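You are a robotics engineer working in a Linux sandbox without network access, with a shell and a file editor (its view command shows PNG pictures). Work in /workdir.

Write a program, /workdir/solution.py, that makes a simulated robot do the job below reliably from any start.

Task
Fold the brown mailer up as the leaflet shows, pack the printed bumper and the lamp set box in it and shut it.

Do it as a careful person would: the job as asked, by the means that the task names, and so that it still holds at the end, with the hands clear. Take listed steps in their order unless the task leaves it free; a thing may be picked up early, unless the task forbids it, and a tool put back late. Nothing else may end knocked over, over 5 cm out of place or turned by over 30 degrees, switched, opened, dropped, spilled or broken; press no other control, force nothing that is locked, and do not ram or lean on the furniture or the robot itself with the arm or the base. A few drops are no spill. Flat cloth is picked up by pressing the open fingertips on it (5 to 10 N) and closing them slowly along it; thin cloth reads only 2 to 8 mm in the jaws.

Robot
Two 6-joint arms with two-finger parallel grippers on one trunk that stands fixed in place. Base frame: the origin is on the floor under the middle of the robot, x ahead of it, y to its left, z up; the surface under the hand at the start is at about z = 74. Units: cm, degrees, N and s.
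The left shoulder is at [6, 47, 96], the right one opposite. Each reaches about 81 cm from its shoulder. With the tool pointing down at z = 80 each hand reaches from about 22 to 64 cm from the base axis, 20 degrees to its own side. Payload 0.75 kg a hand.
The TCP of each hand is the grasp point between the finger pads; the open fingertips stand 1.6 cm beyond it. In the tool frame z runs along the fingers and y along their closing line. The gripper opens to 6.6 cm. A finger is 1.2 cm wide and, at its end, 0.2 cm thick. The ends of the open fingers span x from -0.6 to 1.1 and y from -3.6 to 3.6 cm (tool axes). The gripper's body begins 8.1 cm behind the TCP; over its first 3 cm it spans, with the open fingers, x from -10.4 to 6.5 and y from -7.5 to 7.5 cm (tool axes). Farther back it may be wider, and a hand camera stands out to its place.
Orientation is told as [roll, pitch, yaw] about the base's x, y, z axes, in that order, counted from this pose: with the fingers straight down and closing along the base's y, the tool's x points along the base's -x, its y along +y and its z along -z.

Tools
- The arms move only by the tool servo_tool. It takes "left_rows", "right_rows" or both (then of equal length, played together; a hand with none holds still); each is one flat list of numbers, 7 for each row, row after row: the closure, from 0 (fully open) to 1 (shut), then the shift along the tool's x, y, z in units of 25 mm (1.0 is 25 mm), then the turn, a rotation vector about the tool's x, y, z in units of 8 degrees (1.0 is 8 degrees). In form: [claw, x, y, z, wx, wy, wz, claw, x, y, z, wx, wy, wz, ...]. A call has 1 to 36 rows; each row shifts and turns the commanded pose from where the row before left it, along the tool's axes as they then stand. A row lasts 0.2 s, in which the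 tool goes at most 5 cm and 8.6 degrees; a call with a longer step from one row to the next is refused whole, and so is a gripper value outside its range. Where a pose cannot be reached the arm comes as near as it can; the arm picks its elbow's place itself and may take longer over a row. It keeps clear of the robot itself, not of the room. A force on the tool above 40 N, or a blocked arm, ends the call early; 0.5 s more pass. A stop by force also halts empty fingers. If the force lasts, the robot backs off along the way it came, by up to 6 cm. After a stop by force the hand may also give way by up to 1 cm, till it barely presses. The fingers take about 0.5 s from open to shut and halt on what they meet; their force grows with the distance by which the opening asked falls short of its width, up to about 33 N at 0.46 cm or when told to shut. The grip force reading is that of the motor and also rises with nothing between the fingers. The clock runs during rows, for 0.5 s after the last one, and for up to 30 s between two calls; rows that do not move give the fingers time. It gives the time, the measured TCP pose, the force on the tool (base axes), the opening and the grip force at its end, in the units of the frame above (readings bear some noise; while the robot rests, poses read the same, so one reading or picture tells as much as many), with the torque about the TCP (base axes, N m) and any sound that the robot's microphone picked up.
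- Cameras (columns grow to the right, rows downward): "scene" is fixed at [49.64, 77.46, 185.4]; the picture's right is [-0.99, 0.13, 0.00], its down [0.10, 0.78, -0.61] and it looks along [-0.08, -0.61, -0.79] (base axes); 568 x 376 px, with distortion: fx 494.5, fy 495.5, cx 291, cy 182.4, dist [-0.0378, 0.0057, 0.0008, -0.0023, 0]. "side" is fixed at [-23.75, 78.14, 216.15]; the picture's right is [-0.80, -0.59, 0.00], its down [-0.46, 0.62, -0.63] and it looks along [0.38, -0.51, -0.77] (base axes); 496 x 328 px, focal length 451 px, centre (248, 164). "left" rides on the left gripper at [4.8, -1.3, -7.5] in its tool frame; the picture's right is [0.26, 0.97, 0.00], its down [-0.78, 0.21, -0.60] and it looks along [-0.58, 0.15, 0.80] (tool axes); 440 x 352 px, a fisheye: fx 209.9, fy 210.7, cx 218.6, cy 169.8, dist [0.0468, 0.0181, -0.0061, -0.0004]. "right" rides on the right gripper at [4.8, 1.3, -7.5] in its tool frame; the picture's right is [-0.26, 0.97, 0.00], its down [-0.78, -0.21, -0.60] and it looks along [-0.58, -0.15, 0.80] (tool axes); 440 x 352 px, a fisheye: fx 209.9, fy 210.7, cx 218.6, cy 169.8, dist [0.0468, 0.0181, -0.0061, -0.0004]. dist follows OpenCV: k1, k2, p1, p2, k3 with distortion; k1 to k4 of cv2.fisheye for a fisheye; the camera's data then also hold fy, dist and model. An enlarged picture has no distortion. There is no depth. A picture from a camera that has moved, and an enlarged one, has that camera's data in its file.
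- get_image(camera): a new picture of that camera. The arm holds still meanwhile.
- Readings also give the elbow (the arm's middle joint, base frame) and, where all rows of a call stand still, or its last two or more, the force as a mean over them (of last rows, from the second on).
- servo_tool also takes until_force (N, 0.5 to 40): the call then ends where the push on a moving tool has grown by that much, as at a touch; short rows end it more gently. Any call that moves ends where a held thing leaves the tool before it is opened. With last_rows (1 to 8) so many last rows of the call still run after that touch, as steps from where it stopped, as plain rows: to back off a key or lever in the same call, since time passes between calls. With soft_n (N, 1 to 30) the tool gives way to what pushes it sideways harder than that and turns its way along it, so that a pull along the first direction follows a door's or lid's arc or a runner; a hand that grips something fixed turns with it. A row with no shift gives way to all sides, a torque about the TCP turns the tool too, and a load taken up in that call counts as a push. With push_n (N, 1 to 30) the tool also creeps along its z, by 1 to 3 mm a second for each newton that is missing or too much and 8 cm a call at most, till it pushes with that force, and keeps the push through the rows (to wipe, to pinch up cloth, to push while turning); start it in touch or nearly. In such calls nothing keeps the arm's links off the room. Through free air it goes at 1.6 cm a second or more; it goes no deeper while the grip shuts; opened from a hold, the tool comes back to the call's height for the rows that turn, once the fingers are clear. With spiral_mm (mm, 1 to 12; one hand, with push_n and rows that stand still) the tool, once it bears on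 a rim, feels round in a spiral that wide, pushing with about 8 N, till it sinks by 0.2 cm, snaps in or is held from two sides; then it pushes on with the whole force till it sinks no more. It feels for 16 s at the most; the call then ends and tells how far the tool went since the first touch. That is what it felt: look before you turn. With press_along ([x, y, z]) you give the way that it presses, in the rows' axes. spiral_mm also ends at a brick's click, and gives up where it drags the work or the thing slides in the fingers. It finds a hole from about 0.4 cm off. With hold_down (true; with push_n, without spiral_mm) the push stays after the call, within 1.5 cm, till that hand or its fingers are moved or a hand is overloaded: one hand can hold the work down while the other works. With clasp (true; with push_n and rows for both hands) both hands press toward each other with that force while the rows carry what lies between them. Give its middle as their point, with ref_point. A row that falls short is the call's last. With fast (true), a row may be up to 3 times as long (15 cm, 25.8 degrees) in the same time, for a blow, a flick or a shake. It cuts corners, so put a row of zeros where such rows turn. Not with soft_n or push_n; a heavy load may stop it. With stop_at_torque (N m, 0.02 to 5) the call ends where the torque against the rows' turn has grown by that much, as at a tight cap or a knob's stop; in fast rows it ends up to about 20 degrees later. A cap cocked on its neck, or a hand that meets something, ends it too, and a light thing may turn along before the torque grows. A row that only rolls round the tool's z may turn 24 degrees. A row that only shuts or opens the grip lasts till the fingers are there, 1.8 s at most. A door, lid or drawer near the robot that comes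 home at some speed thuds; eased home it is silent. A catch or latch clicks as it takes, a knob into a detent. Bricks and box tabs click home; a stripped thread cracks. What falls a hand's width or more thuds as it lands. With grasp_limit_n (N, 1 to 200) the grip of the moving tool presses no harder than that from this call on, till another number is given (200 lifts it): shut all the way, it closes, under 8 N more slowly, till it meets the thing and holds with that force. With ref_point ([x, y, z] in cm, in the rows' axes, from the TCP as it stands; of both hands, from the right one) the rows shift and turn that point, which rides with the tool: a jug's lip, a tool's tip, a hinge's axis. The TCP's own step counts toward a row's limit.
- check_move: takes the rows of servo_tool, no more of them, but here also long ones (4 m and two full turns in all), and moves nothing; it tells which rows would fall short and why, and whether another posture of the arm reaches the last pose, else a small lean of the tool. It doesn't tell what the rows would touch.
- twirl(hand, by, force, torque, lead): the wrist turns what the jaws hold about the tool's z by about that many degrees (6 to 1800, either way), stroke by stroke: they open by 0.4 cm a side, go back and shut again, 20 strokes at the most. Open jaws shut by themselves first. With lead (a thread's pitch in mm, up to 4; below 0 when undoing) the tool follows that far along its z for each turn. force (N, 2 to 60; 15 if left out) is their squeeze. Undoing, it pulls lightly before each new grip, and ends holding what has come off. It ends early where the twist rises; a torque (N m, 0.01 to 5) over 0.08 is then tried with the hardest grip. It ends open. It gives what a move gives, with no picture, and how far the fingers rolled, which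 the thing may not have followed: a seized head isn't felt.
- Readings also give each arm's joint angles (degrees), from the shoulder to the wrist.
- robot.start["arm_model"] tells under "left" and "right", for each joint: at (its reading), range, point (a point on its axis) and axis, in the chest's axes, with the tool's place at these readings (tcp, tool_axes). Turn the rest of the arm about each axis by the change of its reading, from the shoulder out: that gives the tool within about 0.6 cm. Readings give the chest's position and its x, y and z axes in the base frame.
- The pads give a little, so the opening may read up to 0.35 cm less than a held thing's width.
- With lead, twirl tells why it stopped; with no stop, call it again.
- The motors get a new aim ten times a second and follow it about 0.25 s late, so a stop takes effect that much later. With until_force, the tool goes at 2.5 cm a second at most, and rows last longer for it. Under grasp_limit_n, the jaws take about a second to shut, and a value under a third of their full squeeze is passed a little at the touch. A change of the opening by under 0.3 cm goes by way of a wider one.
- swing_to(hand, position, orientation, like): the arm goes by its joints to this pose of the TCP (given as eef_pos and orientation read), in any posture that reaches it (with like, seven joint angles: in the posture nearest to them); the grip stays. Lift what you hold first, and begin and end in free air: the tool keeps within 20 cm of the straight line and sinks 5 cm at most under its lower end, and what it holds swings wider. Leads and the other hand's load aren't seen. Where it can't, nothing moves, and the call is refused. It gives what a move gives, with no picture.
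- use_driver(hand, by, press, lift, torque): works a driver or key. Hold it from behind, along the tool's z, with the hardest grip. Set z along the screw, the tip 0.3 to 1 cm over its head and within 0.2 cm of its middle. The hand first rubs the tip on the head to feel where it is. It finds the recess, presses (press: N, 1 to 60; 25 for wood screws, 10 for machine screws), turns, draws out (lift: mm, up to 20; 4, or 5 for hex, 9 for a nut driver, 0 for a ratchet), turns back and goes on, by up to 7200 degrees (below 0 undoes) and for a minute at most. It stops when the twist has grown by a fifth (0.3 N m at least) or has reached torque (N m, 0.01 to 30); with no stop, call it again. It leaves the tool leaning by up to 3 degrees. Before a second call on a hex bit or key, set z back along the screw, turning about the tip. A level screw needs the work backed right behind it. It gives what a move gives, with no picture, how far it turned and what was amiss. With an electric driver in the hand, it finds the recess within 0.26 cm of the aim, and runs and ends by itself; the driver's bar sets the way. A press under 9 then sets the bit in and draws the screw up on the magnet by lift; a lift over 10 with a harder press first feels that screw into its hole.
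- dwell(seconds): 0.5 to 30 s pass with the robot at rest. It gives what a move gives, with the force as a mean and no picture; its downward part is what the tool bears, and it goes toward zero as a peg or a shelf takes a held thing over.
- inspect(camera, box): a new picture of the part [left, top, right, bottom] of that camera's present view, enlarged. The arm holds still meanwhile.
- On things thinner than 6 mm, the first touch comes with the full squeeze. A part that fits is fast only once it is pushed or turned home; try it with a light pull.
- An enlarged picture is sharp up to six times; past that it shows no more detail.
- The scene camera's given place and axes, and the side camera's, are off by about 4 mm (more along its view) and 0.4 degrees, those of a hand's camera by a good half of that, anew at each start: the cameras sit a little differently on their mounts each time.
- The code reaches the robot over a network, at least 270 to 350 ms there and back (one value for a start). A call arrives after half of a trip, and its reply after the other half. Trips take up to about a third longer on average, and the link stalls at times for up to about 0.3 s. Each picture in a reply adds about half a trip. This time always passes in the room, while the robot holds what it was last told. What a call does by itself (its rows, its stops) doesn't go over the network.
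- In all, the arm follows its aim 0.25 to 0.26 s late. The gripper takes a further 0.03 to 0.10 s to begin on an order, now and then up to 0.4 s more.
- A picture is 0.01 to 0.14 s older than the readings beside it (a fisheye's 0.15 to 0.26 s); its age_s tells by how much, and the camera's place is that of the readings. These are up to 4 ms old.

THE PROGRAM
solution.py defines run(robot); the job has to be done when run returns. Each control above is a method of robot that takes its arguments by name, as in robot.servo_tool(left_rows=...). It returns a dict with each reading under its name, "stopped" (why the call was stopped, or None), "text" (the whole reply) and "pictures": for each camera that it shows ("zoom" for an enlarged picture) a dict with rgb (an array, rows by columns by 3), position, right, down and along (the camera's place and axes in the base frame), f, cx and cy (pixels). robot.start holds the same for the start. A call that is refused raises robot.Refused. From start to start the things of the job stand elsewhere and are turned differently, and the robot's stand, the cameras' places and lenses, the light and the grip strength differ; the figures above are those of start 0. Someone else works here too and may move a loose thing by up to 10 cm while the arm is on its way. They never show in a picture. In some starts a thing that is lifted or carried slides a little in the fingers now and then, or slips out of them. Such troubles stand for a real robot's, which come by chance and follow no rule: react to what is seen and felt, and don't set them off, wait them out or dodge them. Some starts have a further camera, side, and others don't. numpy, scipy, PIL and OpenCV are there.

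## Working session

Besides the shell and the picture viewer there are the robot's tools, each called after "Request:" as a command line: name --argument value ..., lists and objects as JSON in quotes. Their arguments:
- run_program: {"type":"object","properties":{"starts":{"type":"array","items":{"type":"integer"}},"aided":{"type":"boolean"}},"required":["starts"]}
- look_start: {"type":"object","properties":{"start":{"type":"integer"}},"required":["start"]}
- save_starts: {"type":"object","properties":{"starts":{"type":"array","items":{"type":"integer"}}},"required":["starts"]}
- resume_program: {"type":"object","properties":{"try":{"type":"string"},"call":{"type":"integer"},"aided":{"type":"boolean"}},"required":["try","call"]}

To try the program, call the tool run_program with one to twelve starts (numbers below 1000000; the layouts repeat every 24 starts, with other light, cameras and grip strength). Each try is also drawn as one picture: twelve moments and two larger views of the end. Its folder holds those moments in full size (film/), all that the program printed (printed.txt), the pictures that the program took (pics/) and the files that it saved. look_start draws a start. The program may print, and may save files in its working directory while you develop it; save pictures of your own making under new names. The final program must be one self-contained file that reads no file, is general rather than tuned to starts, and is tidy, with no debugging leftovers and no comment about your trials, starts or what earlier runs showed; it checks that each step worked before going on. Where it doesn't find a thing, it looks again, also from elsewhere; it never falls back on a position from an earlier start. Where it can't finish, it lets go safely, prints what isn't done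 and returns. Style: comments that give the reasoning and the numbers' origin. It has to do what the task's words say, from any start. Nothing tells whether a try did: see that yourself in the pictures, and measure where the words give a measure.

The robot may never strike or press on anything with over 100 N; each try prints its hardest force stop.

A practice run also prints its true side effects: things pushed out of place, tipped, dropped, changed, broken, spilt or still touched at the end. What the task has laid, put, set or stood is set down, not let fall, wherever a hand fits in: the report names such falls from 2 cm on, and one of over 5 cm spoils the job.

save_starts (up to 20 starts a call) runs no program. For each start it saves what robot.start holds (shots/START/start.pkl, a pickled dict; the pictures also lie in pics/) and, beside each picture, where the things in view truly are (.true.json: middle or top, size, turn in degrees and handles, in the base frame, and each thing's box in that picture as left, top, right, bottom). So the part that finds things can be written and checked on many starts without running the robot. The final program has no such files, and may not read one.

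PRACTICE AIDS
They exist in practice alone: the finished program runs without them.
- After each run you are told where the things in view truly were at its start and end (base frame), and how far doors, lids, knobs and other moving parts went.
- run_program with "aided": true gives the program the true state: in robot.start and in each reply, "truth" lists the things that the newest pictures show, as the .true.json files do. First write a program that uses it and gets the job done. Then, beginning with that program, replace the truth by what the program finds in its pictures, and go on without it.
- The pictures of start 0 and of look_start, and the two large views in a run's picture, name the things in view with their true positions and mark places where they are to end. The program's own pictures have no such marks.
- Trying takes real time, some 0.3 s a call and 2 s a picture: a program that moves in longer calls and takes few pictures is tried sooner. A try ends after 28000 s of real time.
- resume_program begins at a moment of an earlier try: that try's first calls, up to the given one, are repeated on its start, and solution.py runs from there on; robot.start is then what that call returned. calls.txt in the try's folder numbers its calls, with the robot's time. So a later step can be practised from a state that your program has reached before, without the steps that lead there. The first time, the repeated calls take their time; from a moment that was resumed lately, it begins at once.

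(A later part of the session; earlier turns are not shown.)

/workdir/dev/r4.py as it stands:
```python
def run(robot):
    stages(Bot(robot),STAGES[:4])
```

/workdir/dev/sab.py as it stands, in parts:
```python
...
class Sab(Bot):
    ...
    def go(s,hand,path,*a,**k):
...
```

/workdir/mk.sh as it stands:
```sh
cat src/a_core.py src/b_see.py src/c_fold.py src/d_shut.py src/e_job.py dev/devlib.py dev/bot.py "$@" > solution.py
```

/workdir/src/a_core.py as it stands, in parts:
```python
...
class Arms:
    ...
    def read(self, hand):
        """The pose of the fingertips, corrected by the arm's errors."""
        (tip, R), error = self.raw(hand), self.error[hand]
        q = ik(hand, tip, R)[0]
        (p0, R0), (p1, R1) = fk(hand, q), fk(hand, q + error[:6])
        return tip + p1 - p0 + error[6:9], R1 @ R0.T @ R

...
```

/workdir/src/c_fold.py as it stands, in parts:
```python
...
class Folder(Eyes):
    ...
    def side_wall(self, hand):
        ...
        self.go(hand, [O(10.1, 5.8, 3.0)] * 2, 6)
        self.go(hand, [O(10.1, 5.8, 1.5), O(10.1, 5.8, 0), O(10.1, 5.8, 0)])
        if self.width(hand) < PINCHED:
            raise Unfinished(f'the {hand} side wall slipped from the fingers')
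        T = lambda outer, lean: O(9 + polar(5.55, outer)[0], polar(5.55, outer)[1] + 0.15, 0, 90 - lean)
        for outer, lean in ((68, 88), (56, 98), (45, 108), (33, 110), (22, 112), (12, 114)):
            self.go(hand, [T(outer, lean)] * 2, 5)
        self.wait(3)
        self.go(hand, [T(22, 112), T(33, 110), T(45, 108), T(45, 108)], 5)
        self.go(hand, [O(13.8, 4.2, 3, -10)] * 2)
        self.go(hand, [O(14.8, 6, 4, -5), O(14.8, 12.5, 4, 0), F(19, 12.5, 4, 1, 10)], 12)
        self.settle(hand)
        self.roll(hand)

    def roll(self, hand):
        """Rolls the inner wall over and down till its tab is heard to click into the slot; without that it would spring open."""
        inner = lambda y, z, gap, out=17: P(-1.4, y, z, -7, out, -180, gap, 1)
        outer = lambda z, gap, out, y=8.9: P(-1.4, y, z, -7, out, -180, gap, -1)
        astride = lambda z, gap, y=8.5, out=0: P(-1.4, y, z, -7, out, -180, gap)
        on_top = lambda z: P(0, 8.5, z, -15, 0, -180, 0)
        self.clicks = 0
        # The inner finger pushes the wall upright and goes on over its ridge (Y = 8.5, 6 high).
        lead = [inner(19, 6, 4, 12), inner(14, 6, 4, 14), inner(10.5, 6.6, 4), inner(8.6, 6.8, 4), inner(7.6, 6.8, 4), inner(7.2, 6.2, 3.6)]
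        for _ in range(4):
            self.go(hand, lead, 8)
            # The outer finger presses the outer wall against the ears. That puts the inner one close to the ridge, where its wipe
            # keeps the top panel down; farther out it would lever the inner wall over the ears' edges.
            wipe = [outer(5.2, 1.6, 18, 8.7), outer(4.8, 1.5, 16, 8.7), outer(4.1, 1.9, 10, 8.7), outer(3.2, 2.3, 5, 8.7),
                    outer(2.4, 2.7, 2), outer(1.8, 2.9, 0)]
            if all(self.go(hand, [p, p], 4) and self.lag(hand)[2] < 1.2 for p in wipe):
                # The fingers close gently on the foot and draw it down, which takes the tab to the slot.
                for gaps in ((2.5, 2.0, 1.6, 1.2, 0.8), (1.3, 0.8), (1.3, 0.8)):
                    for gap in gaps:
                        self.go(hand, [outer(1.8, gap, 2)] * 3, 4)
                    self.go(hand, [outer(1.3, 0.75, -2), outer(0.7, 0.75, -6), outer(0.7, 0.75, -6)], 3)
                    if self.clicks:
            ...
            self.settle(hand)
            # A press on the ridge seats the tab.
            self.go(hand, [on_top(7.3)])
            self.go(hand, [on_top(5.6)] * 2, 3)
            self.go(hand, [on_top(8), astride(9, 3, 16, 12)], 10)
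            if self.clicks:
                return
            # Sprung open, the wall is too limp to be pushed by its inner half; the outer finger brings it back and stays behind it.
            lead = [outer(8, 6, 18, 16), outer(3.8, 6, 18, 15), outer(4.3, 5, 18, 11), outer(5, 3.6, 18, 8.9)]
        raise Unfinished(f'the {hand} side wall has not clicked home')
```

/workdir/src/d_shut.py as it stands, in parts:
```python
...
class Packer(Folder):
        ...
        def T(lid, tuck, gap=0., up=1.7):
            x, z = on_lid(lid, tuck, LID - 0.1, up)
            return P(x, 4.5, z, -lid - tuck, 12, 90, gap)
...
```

```bash
cd /workdir && python3 - <<'E'
s=open('src/c_fold.py').read()
s=s.replace('''        self.go(hand, [T(22, 112), T(33, 110), T(45, 108), T(45, 108)], 5)
        self.go(hand, [O(13.8, 4.2, 3, -10)] * 2)
''','''        self.go(hand, [T(22, 112), T(33, 110), T(45, 106), T(60, 101), T(78, 97), T(78, 97)], 5)
        self.go(hand, [T(65, 98), T(52, 99), T(52, 99)], 5)
        self.go(hand, [O(13.4, 4.7, 3, -9)] * 2)
''')
s=s.replace('''        lead = [inner(19, 6, 4, 12), inner(14, 6, 4, 14), inner(10.5, 6.6, 4), inner(8.6, 6.8, 4), inner(7.6, 6.8, 4), inner(7.2, 6.2, 3.6)]
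''','''        lead = [inner(19, 6, 4, 12), inner(14, 6, 4, 14), inner(10.5, 6.6, 4.5), inner(8.6, 6.8, 5), outer(4.9, 5, 18, 11.3)]
''')
s=s.replace('''            self.go(hand, lead, 8)
''','''            self.go(hand, lead, 8)
            self.go(hand, [outer(5.2, 5, 18, 8.8)] * 2, 5)
            self.go(hand, [outer(5.2, gap, 18, 8.8) for gap in (4.2, 3.4, 2.8, 2.2)])
''')
s=s.replace("lead = [outer(8, 6, 18, 16), outer(3.8, 6, 18, 15), outer(4.3, 5, 18, 11), outer(5, 3.6, 18, 8.9)]","lead = [outer(8, 5.3, 16, 16), outer(3.8, 5.3, 17, 15), outer(4, 5.3, 18, 12.3), outer(4.9, 5, 18, 10.8)]")
open('src/c_fold.py','w').write(s)
E
sed -i 's/def run(robot):\n    stages(Sab(robot),STAGES)//' dev/sab.py; sh mk.sh dev/r4.py && python3 dev/mock.py 6
```

```text
222 roll:17   HH 2.0 cam/rail@0/2
```

Request:
run_program --starts '[0,11,40,19,9,15]' --aided true

```text
start 0: the program ran to its end; ended at 658 s after 333 calls; force stops 0; side effects: mailer front is still touched; picture: runs/074_start0/film.png
truly, at the start (base frame, cm): brown mailer middle [40.6, -0.1, 74.1], turned -122.0 degrees; printed bumper middle [41.0, 29.3, 74.8], turned 50.0 degrees; brown mailer inside top [40.9, -0.3, 74.3], turned -122.0 degrees; lamp set box middle [45.5, -32.8, 74.9], turned -176.0 degrees; brown mailer right back ear middle [41.6, -13.4, 74.1], turned to 0.0 degrees (shut 90.0, open 0.0); brown mailer right wall top middle [32.7, -12.8, 74.1], turned to -0.0 degrees (shut 90.0, open 0.0); brown mailer right inner wall middle [31.0, -15.5, 74.1], turned to -0.0 degrees (shut 90.0, open 0.0); brown mailer right outer wall middle [34.4, -10.0, 74.1], turned to -0.0 degrees (shut 90.0, open 0.0); brown mailer right lid wing middle [49.0, -16.8, 74.1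], turned to 0.0 degrees (shut 90.0, open 0.0); brown mailer right front ear middle [28.2, -5.0, 74.1], turned to -0.0 degrees (shut 90.0, open 0.0); brown mailer back wall middle [47.4, -4.3, 74.1], turned to -0.0 degrees (shut 90.0, open 0.0); brown mailer lid middle [54.1, -8.5, 74.1], turned to -0.0 degrees (shut 90.0, open 0.0); brown mailer left front ear middle [39.5, 13.2, 74.1], turned to -0.0 degrees (shut 90.0, open 0.0); brown mailer front wall middle [33.8, 4.2, 74.1], turned to 0.0 degrees (shut 90.0, open 0.0); brown mailer tuck flap middle [60.5, -12.4, 74.1], turned to -0.0 degrees (shut 90.0, open 0.0); brown mailer left outer wall middle [46.8, 9.9, 74.1], turned to -0.0 degrees (shut 90.0, open 0.0)
truly, at the end (base frame, cm): brown mailer middle [41.6, 1.1, 74.2], turned -93.0 degrees; printed bumper middle [52.6, 23.1, 74.9], turned -91.0 degrees; brown mailer inside top [42.0, 1.1, 74.3], turned -93.0 degrees; lamp set box middle [45.5, -32.8, 74.9], turned -176.0 degrees; brown mailer front wall middle [36.4, 1.3, 77.0], turned to 87.9 degrees (shut 90.0, open 0.0); brown mailer right front ear middle [38.2, -7.3, 77.0], turned to 89.4 degrees (shut 90.0, open 0.0); brown mailer right inner wall middle [41.3, -7.1, 77.2], turned to 92.0 degrees (shut 90.0, open 0.0); brown mailer right wall top middle [41.2, -7.4, 80.0], turned to 87.2 degrees (shut 90.0, open 0.0); brown mailer right outer wall middle [41.2, -7.8, 77.1], turned to 89.5 degrees (shut 90.0, open 0.0); brown mailer left wall top middle [42.0, 9.6, 80.0], turned to 80.1 degrees (shut 90.0, open 0.0); brown mailer right back ear middle [44.3, -7.6, 77.0], turned to 89.4 degrees (shut 90.0, open 0.0); brown mailer left lid wing middle [47.8, 10.6, 85.0], turned to -0.7 degrees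 (shut 90.0, open 0.0); brown mailer left front ear middle [39.0, 9.7, 77.0], turned to 89.4 degrees (shut 90.0, open 0.0); brown mailer back wall middle [46.9, 0.8, 77.1], turned to 86.8 degrees (shut 90.0, open 0.0); brown mailer left outer wall middle [42.0, 9.9, 77.1], turned to 89.6 degrees (shut 90.0, open 0.0); brown mailer left inner wall middle [42.0, 9.2, 77.2], turned to 99.1 degrees (shut 90.0, open 0.0)
truly, parts that move: brown mailer right back ear turns from 90 (shut) to 0 (open) degrees: 0 at the start, -27.8 to 172 on the way, 89.4 at the end; brown mailer right wall top turns from 90 (shut) to 0 (open) degrees: -0 at the start, -0.5 to 97.8 on the way, 87.2 at the end; brown mailer right inner wall turns from 90 (shut) to 0 (open) degrees: -0 at the start, -0 to 108.7 on the way, 92 at the end; brown mailer right outer wall turns from 90 (shut) to 0 (open) degrees: -0 at the start, -19.8 to 90.4 on the way, 89.5 at the end; brown mailer right lid wing turns from 90 (shut) to 0 (open) degrees: 0 at the start, 0 to 3.3 on the way, 1.3 at the end; brown mailer right front ear turns from 90 (shut) to 0 (open) degrees: -0 at the start, -6.7 to 172 on the way, 89.4 at the end; brown mailer back wall turns from 90 (shut) to 0 (open) degrees: -0 at the start, -0.1 to 148.3 on the way, 86.8 at the end; brown mailer lid turns from 90 (shut) to 0 (open) degrees: -0 at the start, -0.3 to 1.8 on the way, 0.6 at the end

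start 11: the program ran to its end; ended at 698 s after 345 calls; force stops 1, the hardest at 40 N; side effects: mailer front is still touched; picture: runs/074_start11/film.png
truly, at the start (base frame, cm): brown mailer middle [32.3, 1.4, 74.1], turned -124.0 degrees; printed bumper middle [27.7, 26.2, 74.8], turned 129.0 degrees; brown mailer inside top [32.6, 1.2, 74.3], turned -124.0 degrees; lamp set box middle [44.2, -27.2, 74.9], turned -113.0 degrees; brown mailer left wall top middle [40.6, 13.9, 74.1], turned to -0.0 degrees (shut 90.0, open 0.0); brown mailer left outer wall middle [38.8, 11.2, 74.1], turned to -0.0 degrees (shut 90.0, open 0.0); brown mailer left inner wall middle [42.4, 16.5, 74.1], turned to -0.0 degrees (shut 90.0, open 0.0); brown mailer left front ear middle [31.7, 14.7, 74.1], turned to -0.0 degrees (shut 90.0, open 0.0); brown mailer left back ear middle [44.8, 6.0, 74.1], turned to 0.0 degrees (shut 90.0, open 0.0); brown mailer front wall middle [25.6, 5.9, 74.1], turned to 0.0 degrees (shut 90.0, open 0.0); brown mailer back wall middle [39.0, -3.1, 74.1], turned to -0.0 degrees (shut 90.0, open 0.0); brown mailer left lid wing middle [51.0, 0.7, 74.1], turned to 0.0 degrees (shut 90.0, open 0.0); brown mailer right back ear middle [32.9, -11.9, 74.1], turned to 0.0 degrees (shut 90.0, open 0.0); brown mailer lid middle [45.5, -7.4, 74.1], turned to -0.0 degrees (shut 90.0, open 0.0); brown mailer right lid wing middle [40.1, -15.6, 74.1], turned to 0.0 degrees (shut 90.0, open 0.0); brown mailer right outer wall middle [25.8, -8.4, 74.1], turned to -0.0 degrees (shut 90.0, open 0.0)
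truly, at the end (base frame, cm): brown mailer middle [41.8, 1.1, 74.2], turned -92.0 degrees; printed bumper middle [52.5, 23.6, 74.9], turned 89.0 degrees; brown mailer inside top [42.2, 1.1, 74.3], turned -92.0 degrees; lamp set box middle [53.5, -23.1, 74.9], turned -89.0 degrees; brown mailer front wall middle [36.6, 1.4, 77.0], turned to 88.5 degrees (shut 90.0, open 0.0); brown mailer right front ear middle [38.5, -7.2, 77.0], turned to 89.4 degrees (shut 90.0, open 0.0); brown mailer right inner wall middle [41.5, -7.0, 77.2], turned to 96.1 degrees (shut 90.0, open 0.0); brown mailer right wall top middle [41.4, -7.4, 80.0], turned to 83.1 degrees (shut 90.0, open 0.0); brown mailer right outer wall middle [41.4, -7.7, 77.1], turned to 89.5 degrees (shut 90.0, open 0.0); brown mailer left wall top middle [42.2, 9.7, 80.0], turned to 82.5 degrees (shut 90.0, open 0.0); brown mailer left lid wing middle [47.8, 10.7, 85.0], turned to 0.7 degrees (shut 90.0, open 0.0); brown mailer back wall middle [47.1, 0.9, 77.1], turned to 87.3 degrees (shut 90.0, open 0.0); brown mailer left front ear middle [39.2, 9.8, 77.0], turned to 89.4 degrees (shut 90.0, open 0.0); brown mailer left outer wall middle [42.2, 10.0, 77.1], turned to 89.5 degrees (shut 90.0, open 0.0); brown mailer left inner wall middle [42.1, 9.3, 77.2], turned to 96.8 degrees (shut 90.0, open 0.0); brown mailer left back ear middle [45.2, 9.5, 77.0], turned to 89.4 degrees (shut 90.0, open 0.0)
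truly, parts that move: brown mailer left wall top turns from 90 (shut) to 0 (open) degrees: -0 at the start, -1.3 to 98.7 on the way, 82.5 at the end; brown mailer left outer wall turns from 90 (shut) to 0 (open) degrees: -0 at the start, -0.1 to 90.7 on the way, 89.5 at the end; brown mailer left inner wall turns from 90 (shut) to 0 (open) degrees: -0 at the start, -0.1 to 108.8 on the way, 96.8 at the end; brown mailer left front ear turns from 90 (shut) to 0 (open) degrees: -0 at the start, -37.6 to 172 on the way, 89.4 at the end; brown mailer left back ear turns from 90 (shut) to 0 (open) degrees: 0 at the start, -74.4 to 172 on the way, 89.4 at the end; brown mailer front wall turns from 90 (shut) to 0 (open) degrees: 0 at the start, -0.1 to 139.7 on the way, 88.5 at the end; brown mailer back wall turns from 90 (shut) to 0 (open) degrees: -0 at the start, -0.1 to 148 on the way, 87.3 at the end; brown mailer left lid wing turns from 90 (shut) to 0 (open) degrees: 0 at the start, 0 to 1 on the way, 0.7 at the end

start 40: the program ran to its end; ended at 618 s after 311 calls; force stops 0; side effects: mailer front is still touched; picture: runs/074_start40/film.png
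truly, at the start (base frame, cm): brown mailer middle [35.7, -4.7, 74.1], turned -77.0 degrees; printed bumper middle [40.4, 25.1, 74.8], turned 143.0 degrees; brown mailer inside top [36.1, -4.6, 74.3], turned -77.0 degrees; lamp set box middle [45.6, -32.2, 74.9], turned -17.0 degrees; brown mailer left outer wall middle [33.0, 6.8, 74.1], turned to -0.0 degrees (shut 90.0, open 0.0); brown mailer left wall top middle [32.3, 9.9, 74.1], turned to -0.0 degrees (shut 90.0, open 0.0); brown mailer left inner wall middle [31.6, 13.0, 74.1], turned to -0.0 degrees (shut 90.0, open 0.0); brown mailer left back ear middle [41.0, 7.6, 74.1], turned to 0.0 degrees (shut 90.0, open 0.0); brown mailer left front ear middle [25.6, 4.0, 74.1], turned to -0.0 degrees (shut 90.0, open 0.0); brown mailer back wall middle [43.6, -2.8, 74.1], turned to -0.0 degrees (shut 90.0, open 0.0); brown mailer left lid wing middle [49.0, 8.5, 74.1], turned to 0.0 degrees (shut 90.0, open 0.0); brown mailer right front ear middle [30.4, -16.9, 74.1], turned to -0.0 degrees (shut 90.0, open 0.0); brown mailer front wall middle [27.9, -6.5, 74.1], turned to 0.0 degrees (shut 90.0, open 0.0); brown mailer right outer wall middle [38.4, -16.1, 74.1], turned to -0.0 degrees (shut 90.0, open 0.0); brown mailer right wall top middle [39.1, -19.3, 74.1], turned to -0.0 degrees (shut 90.0, open 0.0); brown mailer right inner wall middle [39.8, -22.3, 74.1], turned to -0.0 degrees (shut 90.0, open 0.0)
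truly, at the end (base frame, cm): brown mailer middle [41.9, 0.4, 74.2], turned -93.0 degrees; printed bumper middle [53.5, 23.4, 74.9], turned 89.0 degrees; brown mailer inside top [42.3, 0.4, 74.3], turned -93.0 degrees; lamp set box middle [45.6, -32.2, 74.9], turned -17.0 degrees; brown mailer front wall middle [36.6, 0.7, 77.0], turned to 87.9 degrees (shut 90.0, open 0.0); brown mailer right front ear middle [38.4, -8.0, 77.0], turned to 89.4 degrees (shut 90.0, open 0.0); brown mailer right inner wall middle [41.4, -7.7, 77.2], turned to 92.3 degrees (shut 90.0, open 0.0); brown mailer right wall top middle [41.4, -8.1, 80.0], turned to 86.9 degrees (shut 90.0, open 0.0); brown mailer right outer wall middle [41.4, -8.5, 77.1], turned to 89.5 degrees (shut 90.0, open 0.0); brown mailer left wall top middle [42.3, 8.9, 80.0], turned to 88.9 degrees (shut 90.0, open 0.0); brown mailer left lid wing middle [47.9, 9.9, 85.0], turned to 1.1 degrees (shut 90.0, open 0.0); brown mailer left outer wall middle [42.3, 9.2, 77.1], turned to 89.5 degrees (shut 90.0, open 0.0); brown mailer left front ear middle [39.3, 9.0, 77.0], turned to 90.0 degrees (shut 90.0, open 0.0); brown mailer right back ear middle [44.4, -8.3, 77.0], turned to 89.4 degrees (shut 90.0, open 0.0); brown mailer back wall middle [47.1, 0.1, 77.1], turned to 87.5 degrees (shut 90.0, open 0.0); brown mailer left inner wall middle [42.3, 8.5, 77.1], turned to 90.3 degrees (shut 90.0, open 0.0)
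truly, parts that move: brown mailer left outer wall turns from 90 (shut) to 0 (open) degrees: -0 at the start, -0 to 90.5 on the way, 89.5 at the end; brown mailer left wall top turns from 90 (shut) to 0 (open) degrees: -0 at the start, -0 to 100.3 on the way, 88.9 at the end; brown mailer left inner wall turns from 90 (shut) to 0 (open) degrees: -0 at the start, -0.1 to 108.9 on the way, 90.3 at the end; brown mailer left back ear turns from 90 (shut) to 0 (open) degrees: 0 at the start, -74.4 to 172 on the way, 90.2 at the end; brown mailer left front ear turns from 90 (shut) to 0 (open) degrees: -0 at the start, -38 to 172 on the way, 90 at the end; brown mailer back wall turns from 90 (shut) to 0 (open) degrees: -0 at the start, -0.1 to 149.7 on the way, 87.5 at the end; brown mailer left lid wing turns from 90 (shut) to 0 (open) degrees: 0 at the start, 0 to 1.5 on the way, 1.1 at the end; brown mailer right front ear turns from 90 (shut) to 0 (open) degrees: -0 at the start, -6.8 to 172 on the way, 89.4 at the end

start 19: the program ran to its end; ended at 639 s after 320 calls; force stops 0; side effects: mailer front is still touched; mailer right inner is still touched; picture: runs/074_start19/film.png
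truly, at the start (base frame, cm): brown mailer middle [46.2, 12.6, 74.1], turned -176.0 degrees; printed bumper middle [43.4, 37.0, 74.8], turned 115.0 degrees; brown mailer inside top [46.2, 12.2, 74.3], turned -176.0 degrees; lamp set box middle [57.8, -23.7, 74.9], turned -38.0 degrees; brown mailer right lid wing middle [37.5, -4.1, 74.1], turned to 0.0 degrees (shut 90.0, open 0.0); brown mailer right back ear middle [36.0, 3.9, 74.1], turned to 0.0 degrees (shut 90.0, open 0.0); brown mailer tuck flap middle [47.8, -10.8, 74.1], turned to -0.0 degrees (shut 90.0, open 0.0); brown mailer lid middle [47.3, -3.3, 74.1], turned to -0.0 degrees (shut 90.0, open 0.0); brown mailer back wall middle [46.7, 4.5, 74.1], turned to -0.0 degrees (shut 90.0, open 0.0); brown mailer right outer wall middle [34.4, 11.7, 74.1], turned to -0.0 degrees (shut 90.0, open 0.0); brown mailer right wall top middle [31.2, 11.5, 74.1], turned to -0.0 degrees (shut 90.0, open 0.0); brown mailer right inner wall middle [28.1, 11.3, 74.1], turned to -0.0 degrees (shut 90.0, open 0.0); brown mailer left lid wing middle [57.1, -2.7, 74.1], turned to 0.0 degrees (shut 90.0, open 0.0); brown mailer right front ear middle [34.9, 19.7, 74.1], turned to -0.0 degrees (shut 90.0, open 0.0); brown mailer left back ear middle [57.4, 5.4, 74.1], turned to 0.0 degrees (shut 90.0, open 0.0); brown mailer front wall middle [45.6, 20.6, 74.1], turned to 0.0 degrees (shut 90.0, open 0.0)
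truly, at the end (base frame, cm): brown mailer middle [42.0, 0.9, 74.2], turned -92.0 degrees; printed bumper middle [43.4, 37.0, 74.8], turned 115.0 degrees; brown mailer inside top [42.4, 0.9, 74.3], turned -92.0 degrees; lamp set box middle [57.8, -23.7, 74.9], turned -38.0 degrees; brown mailer front wall middle [36.7, 1.2, 77.0], turned to 87.4 degrees (shut 90.0, open 0.0); brown mailer right front ear middle [38.6, -7.4, 77.0], turned to 89.4 degrees (shut 90.0, open 0.0); brown mailer right inner wall middle [41.6, -7.2, 77.1], turned to 86.4 degrees (shut 90.0, open 0.0); brown mailer right outer wall middle [41.6, -7.9, 77.1], turned to 89.5 degrees (shut 90.0, open 0.0); brown mailer right wall top middle [41.6, -7.6, 79.9], turned to 92.9 degrees (shut 90.0, open 0.0); brown mailer left wall top middle [42.3, 9.4, 80.0], turned to 81.3 degrees (shut 90.0, open 0.0); brown mailer right back ear middle [44.7, -7.7, 77.1], turned to 89.4 degrees (shut 90.0, open 0.0); brown mailer left lid wing middle [48.2, 10.5, 85.0], turned to 0.7 degrees (shut 90.0, open 0.0); brown mailer back wall middle [47.3, 0.7, 77.1], turned to 86.1 degrees (shut 90.0, open 0.0); brown mailer left front ear middle [39.3, 9.6, 77.0], turned to 89.4 degrees (shut 90.0, open 0.0); brown mailer left outer wall middle [42.3, 9.8, 77.1], turned to 89.5 degrees (shut 90.0, open 0.0); brown mailer left inner wall middle [42.3, 9.1, 77.2], turned to 97.9 degrees (shut 90.0, open 0.0)
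truly, parts that move: brown mailer right lid wing turns from 90 (shut) to 0 (open) degrees: 0 at the start, 0 to 2.9 on the way, 1.3 at the end; brown mailer right back ear turns from 90 (shut) to 0 (open) degrees: 0 at the start, -28.7 to 172 on the way, 89.4 at the end; brown mailer tuck flap turns from 90 (shut) to 0 (open) degrees: -0 at the start, -0 to 0.3 on the way, 0.2 at the end; brown mailer lid turns from 90 (shut) to 0 (open) degrees: -0 at the start, -0.2 to 1.8 on the way, 0.6 at the end; brown mailer back wall turns from 90 (shut) to 0 (open) degrees: -0 at the start, -0 to 148.5 on the way, 86.1 at the end; brown mailer right outer wall turns from 90 (shut) to 0 (open) degrees: -0 at the start, -17.3 to 90.5 on the way, 89.5 at the end; brown mailer right wall top turns from 90 (shut) to 0 (open) degrees: -0 at the start, -0.5 to 102.8 on the way, 92.9 at the end; brown mailer right inner wall turns from 90 (shut) to 0 (open) degrees: -0 at the start, -0 to 99 on the way, 86.4 at the end

start 9: the program ran to its end; ended at 631 s after 315 calls; force stops 0; side effects: mailer front is still touched; picture: runs/074_start9/film.png
truly, at the start (base frame, cm): brown mailer middle [37.9, -11.2, 74.1], turned -86.0 degrees; printed bumper middle [49.3, 27.1, 74.8], turned 28.0 degrees; brown mailer inside top [38.3, -11.2, 74.3], turned -86.0 degrees; lamp set box middle [38.9, -43.6, 74.9], turned 179.0 degrees; brown mailer right inner wall middle [39.1, -29.3, 74.1], turned to -0.0 degrees (shut 90.0, open 0.0); brown mailer right wall top middle [38.9, -26.1, 74.1], turned to -0.0 degrees (shut 90.0, open 0.0); brown mailer right outer wall middle [38.7, -22.9, 74.1], turned to -0.0 degrees (shut 90.0, open 0.0); brown mailer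 right back ear middle [46.5, -21.4, 74.1], turned to 0.0 degrees (shut 90.0, open 0.0); brown mailer left front ear middle [29.3, -1.0, 74.1], turned to -0.0 degrees (shut 90.0, open 0.0); brown mailer right lid wing middle [54.5, -19.9, 74.1], turned to 0.0 degrees (shut 90.0, open 0.0); brown mailer right front ear middle [30.7, -22.4, 74.1], turned to -0.0 degrees (shut 90.0, open 0.0); brown mailer left wall top middle [36.9, 3.8, 74.1], turned to -0.0 degrees (shut 90.0, open 0.0); brown mailer left outer wall middle [37.1, 0.5, 74.1], turned to -0.0 degrees (shut 90.0, open 0.0); brown mailer left inner wall middle [36.7, 6.9, 74.1], turned to -0.0 degrees (shut 90.0, open 0.0); brown mailer front wall middle [29.9, -11.7, 74.1], turned to 0.0 degrees (shut 90.0, open 0.0); brown mailer back wall middle [46.0, -10.6, 74.1], turned to -0.0 degrees (shut 90.0, open 0.0)
truly, at the end (base frame, cm): brown mailer middle [41.8, 0.7, 74.2], turned -92.0 degrees; printed bumper middle [52.5, 22.6, 74.9], turned -90.0 degrees; brown mailer inside top [42.2, 0.6, 74.3], turned -92.0 degrees; lamp set box middle [38.9, -43.6, 74.9], turned 179.0 degrees; brown mailer front wall middle [36.6, 0.8, 77.0], turned to 88.6 degrees (shut 90.0, open 0.0); brown mailer right front ear middle [38.6, -7.8, 77.0], turned to 89.4 degrees (shut 90.0, open 0.0); brown mailer right inner wall middle [41.5, -7.5, 77.1], turned to 89.5 degrees (shut 90.0, open 0.0); brown mailer right wall top middle [41.5, -7.9, 80.0], turned to 89.8 degrees (shut 90.0, open 0.0); brown mailer right outer wall middle [41.5, -8.2, 77.1], turned to 89.5 degrees (shut 90.0, open 0.0); brown mailer left wall top middle [42.1, 9.2, 80.0], turned to 88.8 degrees (shut 90.0, open 0.0); brown mailer left lid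 wing middle [47.9, 10.3, 85.0], turned to 0.8 degrees (shut 90.0, open 0.0); brown mailer right back ear middle [44.6, -8.0, 77.0], turned to 89.4 degrees (shut 90.0, open 0.0); brown mailer left outer wall middle [42.1, 9.5, 77.1], turned to 89.5 degrees (shut 90.0, open 0.0); brown mailer left front ear middle [39.1, 9.3, 77.0], turned to 89.4 degrees (shut 90.0, open 0.0); brown mailer back wall middle [47.1, 0.5, 77.1], turned to 86.4 degrees (shut 90.0, open 0.0); brown mailer left inner wall middle [42.1, 8.8, 77.1], turned to 90.4 degrees (shut 90.0, open 0.0)
truly, parts that move: brown mailer right inner wall turns from 90 (shut) to 0 (open) degrees: -0 at the start, -0 to 108.3 on the way, 89.5 at the end; brown mailer right wall top turns from 90 (shut) to 0 (open) degrees: -0 at the start, -1.9 to 101.8 on the way, 89.8 at the end; brown mailer right outer wall turns from 90 (shut) to 0 (open) degrees: -0 at the start, -14.3 to 90.5 on the way, 89.5 at the end; brown mailer right back ear turns from 90 (shut) to 0 (open) degrees: 0 at the start, -27.8 to 172 on the way, 89.4 at the end; brown mailer left front ear turns from 90 (shut) to 0 (open) degrees: -0 at the start, -39.8 to 172 on the way, 89.4 at the end; brown mailer right lid wing turns from 90 (shut) to 0 (open) degrees: 0 at the start, 0 to 2.1 on the way, 1.3 at the end; brown mailer right front ear turns from 90 (shut) to 0 (open) degrees: -0 at the start, -6.3 to 172 on the way, 89.4 at the end; brown mailer left wall top turns from 90 (shut) to 0 (open) degrees: -0 at the start, -1 to 103.6 on the way, 88.8 at the end

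start 15: the program ran to its end; ended at 688 s after 341 calls; force stops 0; side effects: mailer front is still touched; picture: runs/074_start15/film.png
truly, at the start (base frame, cm): brown mailer middle [43.9, 8.3, 74.1], turned 124.0 degrees; printed bumper middle [50.9, 31.4, 74.8], turned 151.0 degrees; brown mailer inside top [43.6, 8.0, 74.3], turned 124.0 degrees; lamp set box middle [43.5, -33.7, 74.9], turned 157.0 degrees; brown mailer left lid wing middle [36.2, -8.8, 74.1], turned to 0.0 degrees (shut 90.0, open 0.0); brown mailer right front ear middle [44.5, 21.6, 74.1], turned to -0.0 degrees (shut 90.0, open 0.0); brown mailer right inner wall middle [33.8, 23.3, 74.1], turned to -0.0 degrees (shut 90.0, open 0.0); brown mailer right wall top middle [35.6, 20.7, 74.1], turned to -0.0 degrees (shut 90.0, open 0.0); brown mailer lid middle [30.7, -0.6, 74.1], turned to -0.0 degrees (shut 90.0, open 0.0); brown mailer right outer wall middle [37.4, 18.0, 74.1], turned to -0.0 degrees (shut 90.0, open 0.0); brown mailer left back ear middle [43.4, -5.1, 74.1], turned to 0.0 degrees (shut 90.0, open 0.0); brown mailer tuck flap middle [24.5, -4.8, 74.1], turned to -0.0 degrees (shut 90.0, open 0.0); beadlock ring middle [40.5, 42.5, 74.3], turned -90.0 degrees; front rim half middle [50.0, 42.5, 75.3], turned -75.0 degrees; brown mailer back wall middle [37.3, 3.8, 74.1], turned to -0.0 degrees (shut 90.0, open 0.0); centre cap middle [32.5, 44.5, 74.5], turned -90.0 degrees
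truly, at the end (base frame, cm): brown mailer middle [42.0, 1.0, 74.2], turned -92.0 degrees; printed bumper middle [50.9, 31.4, 74.8], turned 151.0 degrees; brown mailer inside top [42.4, 0.9, 74.3], turned -92.0 degrees; lamp set box middle [43.5, -33.7, 74.9], turned 157.0 degrees; brown mailer front wall middle [36.8, 1.1, 77.0], turned to 88.5 degrees (shut 90.0, open 0.0); brown mailer right front ear middle [38.8, -7.4, 77.0], turned to 89.4 degrees (shut 90.0, open 0.0); brown mailer right inner wall middle [41.8, -7.2, 77.2], turned to 90.7 degrees (shut 90.0, open 0.0); brown mailer right wall top middle [41.7, -7.6, 80.0], turned to 88.6 degrees (shut 90.0, open 0.0); brown mailer right outer wall middle [41.7, -7.9, 77.1], turned to 89.5 degrees (shut 90.0, open 0.0); brown mailer left wall top middle [42.3, 9.5, 80.0], turned to 90.0 degrees (shut 90.0, open 0.0); brown mailer left lid wing middle [48.2, 10.6, 85.0], turned to 0.7 degrees (shut 90.0, open 0.0); brown mailer right back ear middle [44.8, -7.6, 77.1], turned to 89.4 degrees (shut 90.0, open 0.0); brown mailer left front ear middle [39.3, 9.6, 77.0], turned to 89.9 degrees (shut 90.0, open 0.0); brown mailer back wall middle [47.4, 0.8, 77.1], turned to 86.0 degrees (shut 90.0, open 0.0); brown mailer left outer wall middle [42.3, 9.8, 77.1], turned to 89.5 degrees (shut 90.0, open 0.0); brown mailer left inner wall middle [42.3, 9.1, 77.1], turned to 89.3 degrees (shut 90.0, open 0.0)
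truly, parts that move: brown mailer left lid wing turns from 90 (shut) to 0 (open) degrees: 0 at the start, 0 to 0.9 on the way, 0.7 at the end; brown mailer right front ear turns from 90 (shut) to 0 (open) degrees: -0 at the start, -7.5 to 172 on the way, 89.4 at the end; brown mailer right inner wall turns from 90 (shut) to 0 (open) degrees: -0 at the start, -0 to 108.8 on the way, 90.7 at the end; brown mailer right wall top turns from 90 (shut) to 0 (open) degrees: -0 at the start, -1 to 97.9 on the way, 88.6 at the end; brown mailer lid turns from 90 (shut) to 0 (open) degrees: -0 at the start, -0.4 to 1.5 on the way, 0.4 at the end; brown mailer right outer wall turns from 90 (shut) to 0 (open) degrees: -0 at the start, -11.4 to 90.7 on the way, 89.5 at the end; brown mailer left back ear turns from 90 (shut) to 0 (open) degrees: 0 at the start, -74.6 to 172 on the way, 90.1 at the end; brown mailer tuck flap turns from 90 (shut) to 0 (open) degrees: -0 at the start, -0 to 0.4 on the way, 0.3 at the end
```

```bash
cd /workdir; python3 dev/rolls4.py 074
```

```text
074:0 R F86 B88 52/44/8 42/64/8 30/75/8 20/86/8 10/94/14 47/50/4 34/50/17 | 72/72/30 85/63/30 87/75/32 88/81/37 88/88/34 90/97/49 90/97/52 89/97/55 89/97/57 89/97/62 89/89/75 89/75/96 89/70/109 89/71/109 CLICK 90/80/100 90/86/93
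074:0 L F89 B87 58/32/11 45/55/11 32/71/11 21/82/11 11/95/11 51/48/1 35/55/19 35/49/19 | 82/69/29 91/61/29 91/78/37 91/86/37 91/92/35 91/94/44 91/98/46 91/98/54 91/98/58 89/96/65 89/87/78 89/74/98 89/70/110 CLICK 90/80/100 90/80/99
074:11 R F86 B88 55/43/7 43/64/7 32/76/7 19/89/7 9/98/9 48/50/2 33/50/18 | 68/74/34 82/65/32 84/77/36 86/73/51 86/87/51 88/96/51 88/96/58 88/96/61 88/96/65 88/88/76 88/78/92 88/70/109 90/72/109 CLICK 90/80/101 90/82/98 90/83/98
074:11 L F90 B88 60/33/11 49/54/9 37/68/9 24/80/13 13/89/18 54/45/0 37/55/21 37/47/21 | 85/65/32 90/58/32 90/71/42 90/81/42 90/85/42 90/90/48 90/97/51 90/97/54 90/99/54 89/99/62 89/95/67 89/85/80 89/72/103 89/72/109 CLICK 90/80/100 90/82/97
074:15 R F87 B88 56/36/9 45/58/9 32/71/11 22/81/15 12/90/18 50/47/3 36/47/18 | 84/67/30 88/61/30 88/76/39 91/85/39 91/91/39 91/92/42 89/96/48 89/96/54 89/98/58 89/98/60 89/94/68 89/86/80 89/70/109 89/72/109 90/79/101 CLICK 90/81/99 90/82/99 90/82/97 90/88/91
074:15 L F90 B86 58/35/9 46/57/9 35/70/9 24/80/12 13/89/17 51/48/0 37/57/20 37/48/20 | 90/68/29 90/62/32 90/78/39 90/83/42 90/90/42 90/96/50 90/98/57 90/98/59 90/92/68 90/88/77 90/80/88 CLICK 90/80/99 90/82/99 90/82/97 90/89/90
074:19 R F86 B88 57/42/5 45/65/5 34/78/5 20/92/5 9/103/5 47/52/2 33/60/17 33/56/17 | 68/79/30 88/66/27 88/81/33 90/91/36 90/95/41 90/94/43 90/97/52 90/97/55 90/97/58 90/97/62 90/91/72 90/79/90 CLICK 90/79/99 90/82/99 90/88/91
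074:19 L F90 B86 57/36/8 46/57/8 35/70/8 23/85/8 12/97/8 53/46/2 35/56/21 35/51/21 | 79/73/34 88/62/32 90/74/38 90/78/35 90/85/40 90/92/44 90/97/52 90/97/58 90/97/61 90/93/70 90/82/85 90/71/106 90/71/110 90/78/102 CLICK 90/80/99
074:40 R F86 B89 59/37/8 46/59/8 32/73/8 20/84/13 12/91/17 50/47/4 36/50/20 36/48/20 | 85/71/32 85/63/34 88/77/41 90/84/41 90/89/41 90/95/51 90/97/57 89/97/57 89/97/59 89/93/68 89/88/77 89/79/90 CLICK 89/80/99 90/82/99 90/82/97 90/86/93
074:40 L F90 B88 67/28/11 51/59/7 33/81/5 16/92/7 8/100/9 49/50/1 32/63/18 32/51/18 | 70/77/33 89/65/30 89/85/38 89/92/42 89/96/44 90/99/44 90/99/54 89/99/57 89/91/70 89/87/78 89/71/105 89/71/109 CLICK 90/80/101 90/88/92 90/88/90
074:9 R F86 B88 58/41/6 46/66/4 32/81/4 21/92/4 12/102/4 48/51/1 35/53/16 | 72/78/31 85/68/29 88/82/35 88/93/39 90/98/39 90/98/49 90/98/56 89/98/57 89/98/59 89/98/63 89/91/72 89/80/89 89/70/107 CLICK 90/80/101 90/89/91
074:9 L F90 B86 62/37/5 48/64/3 32/82/3 21/93/3 10/103/3 53/46/1 34/65/19 34/51/19 | 81/76/30 90/65/30 86/82/38 90/96/42 90/98/46 90/98/54 90/98/57 89/98/57 89/98/59 89/98/63 89/80/87 CLICK 89/80/99 89/82/99 90/82/99 90/88/91
```

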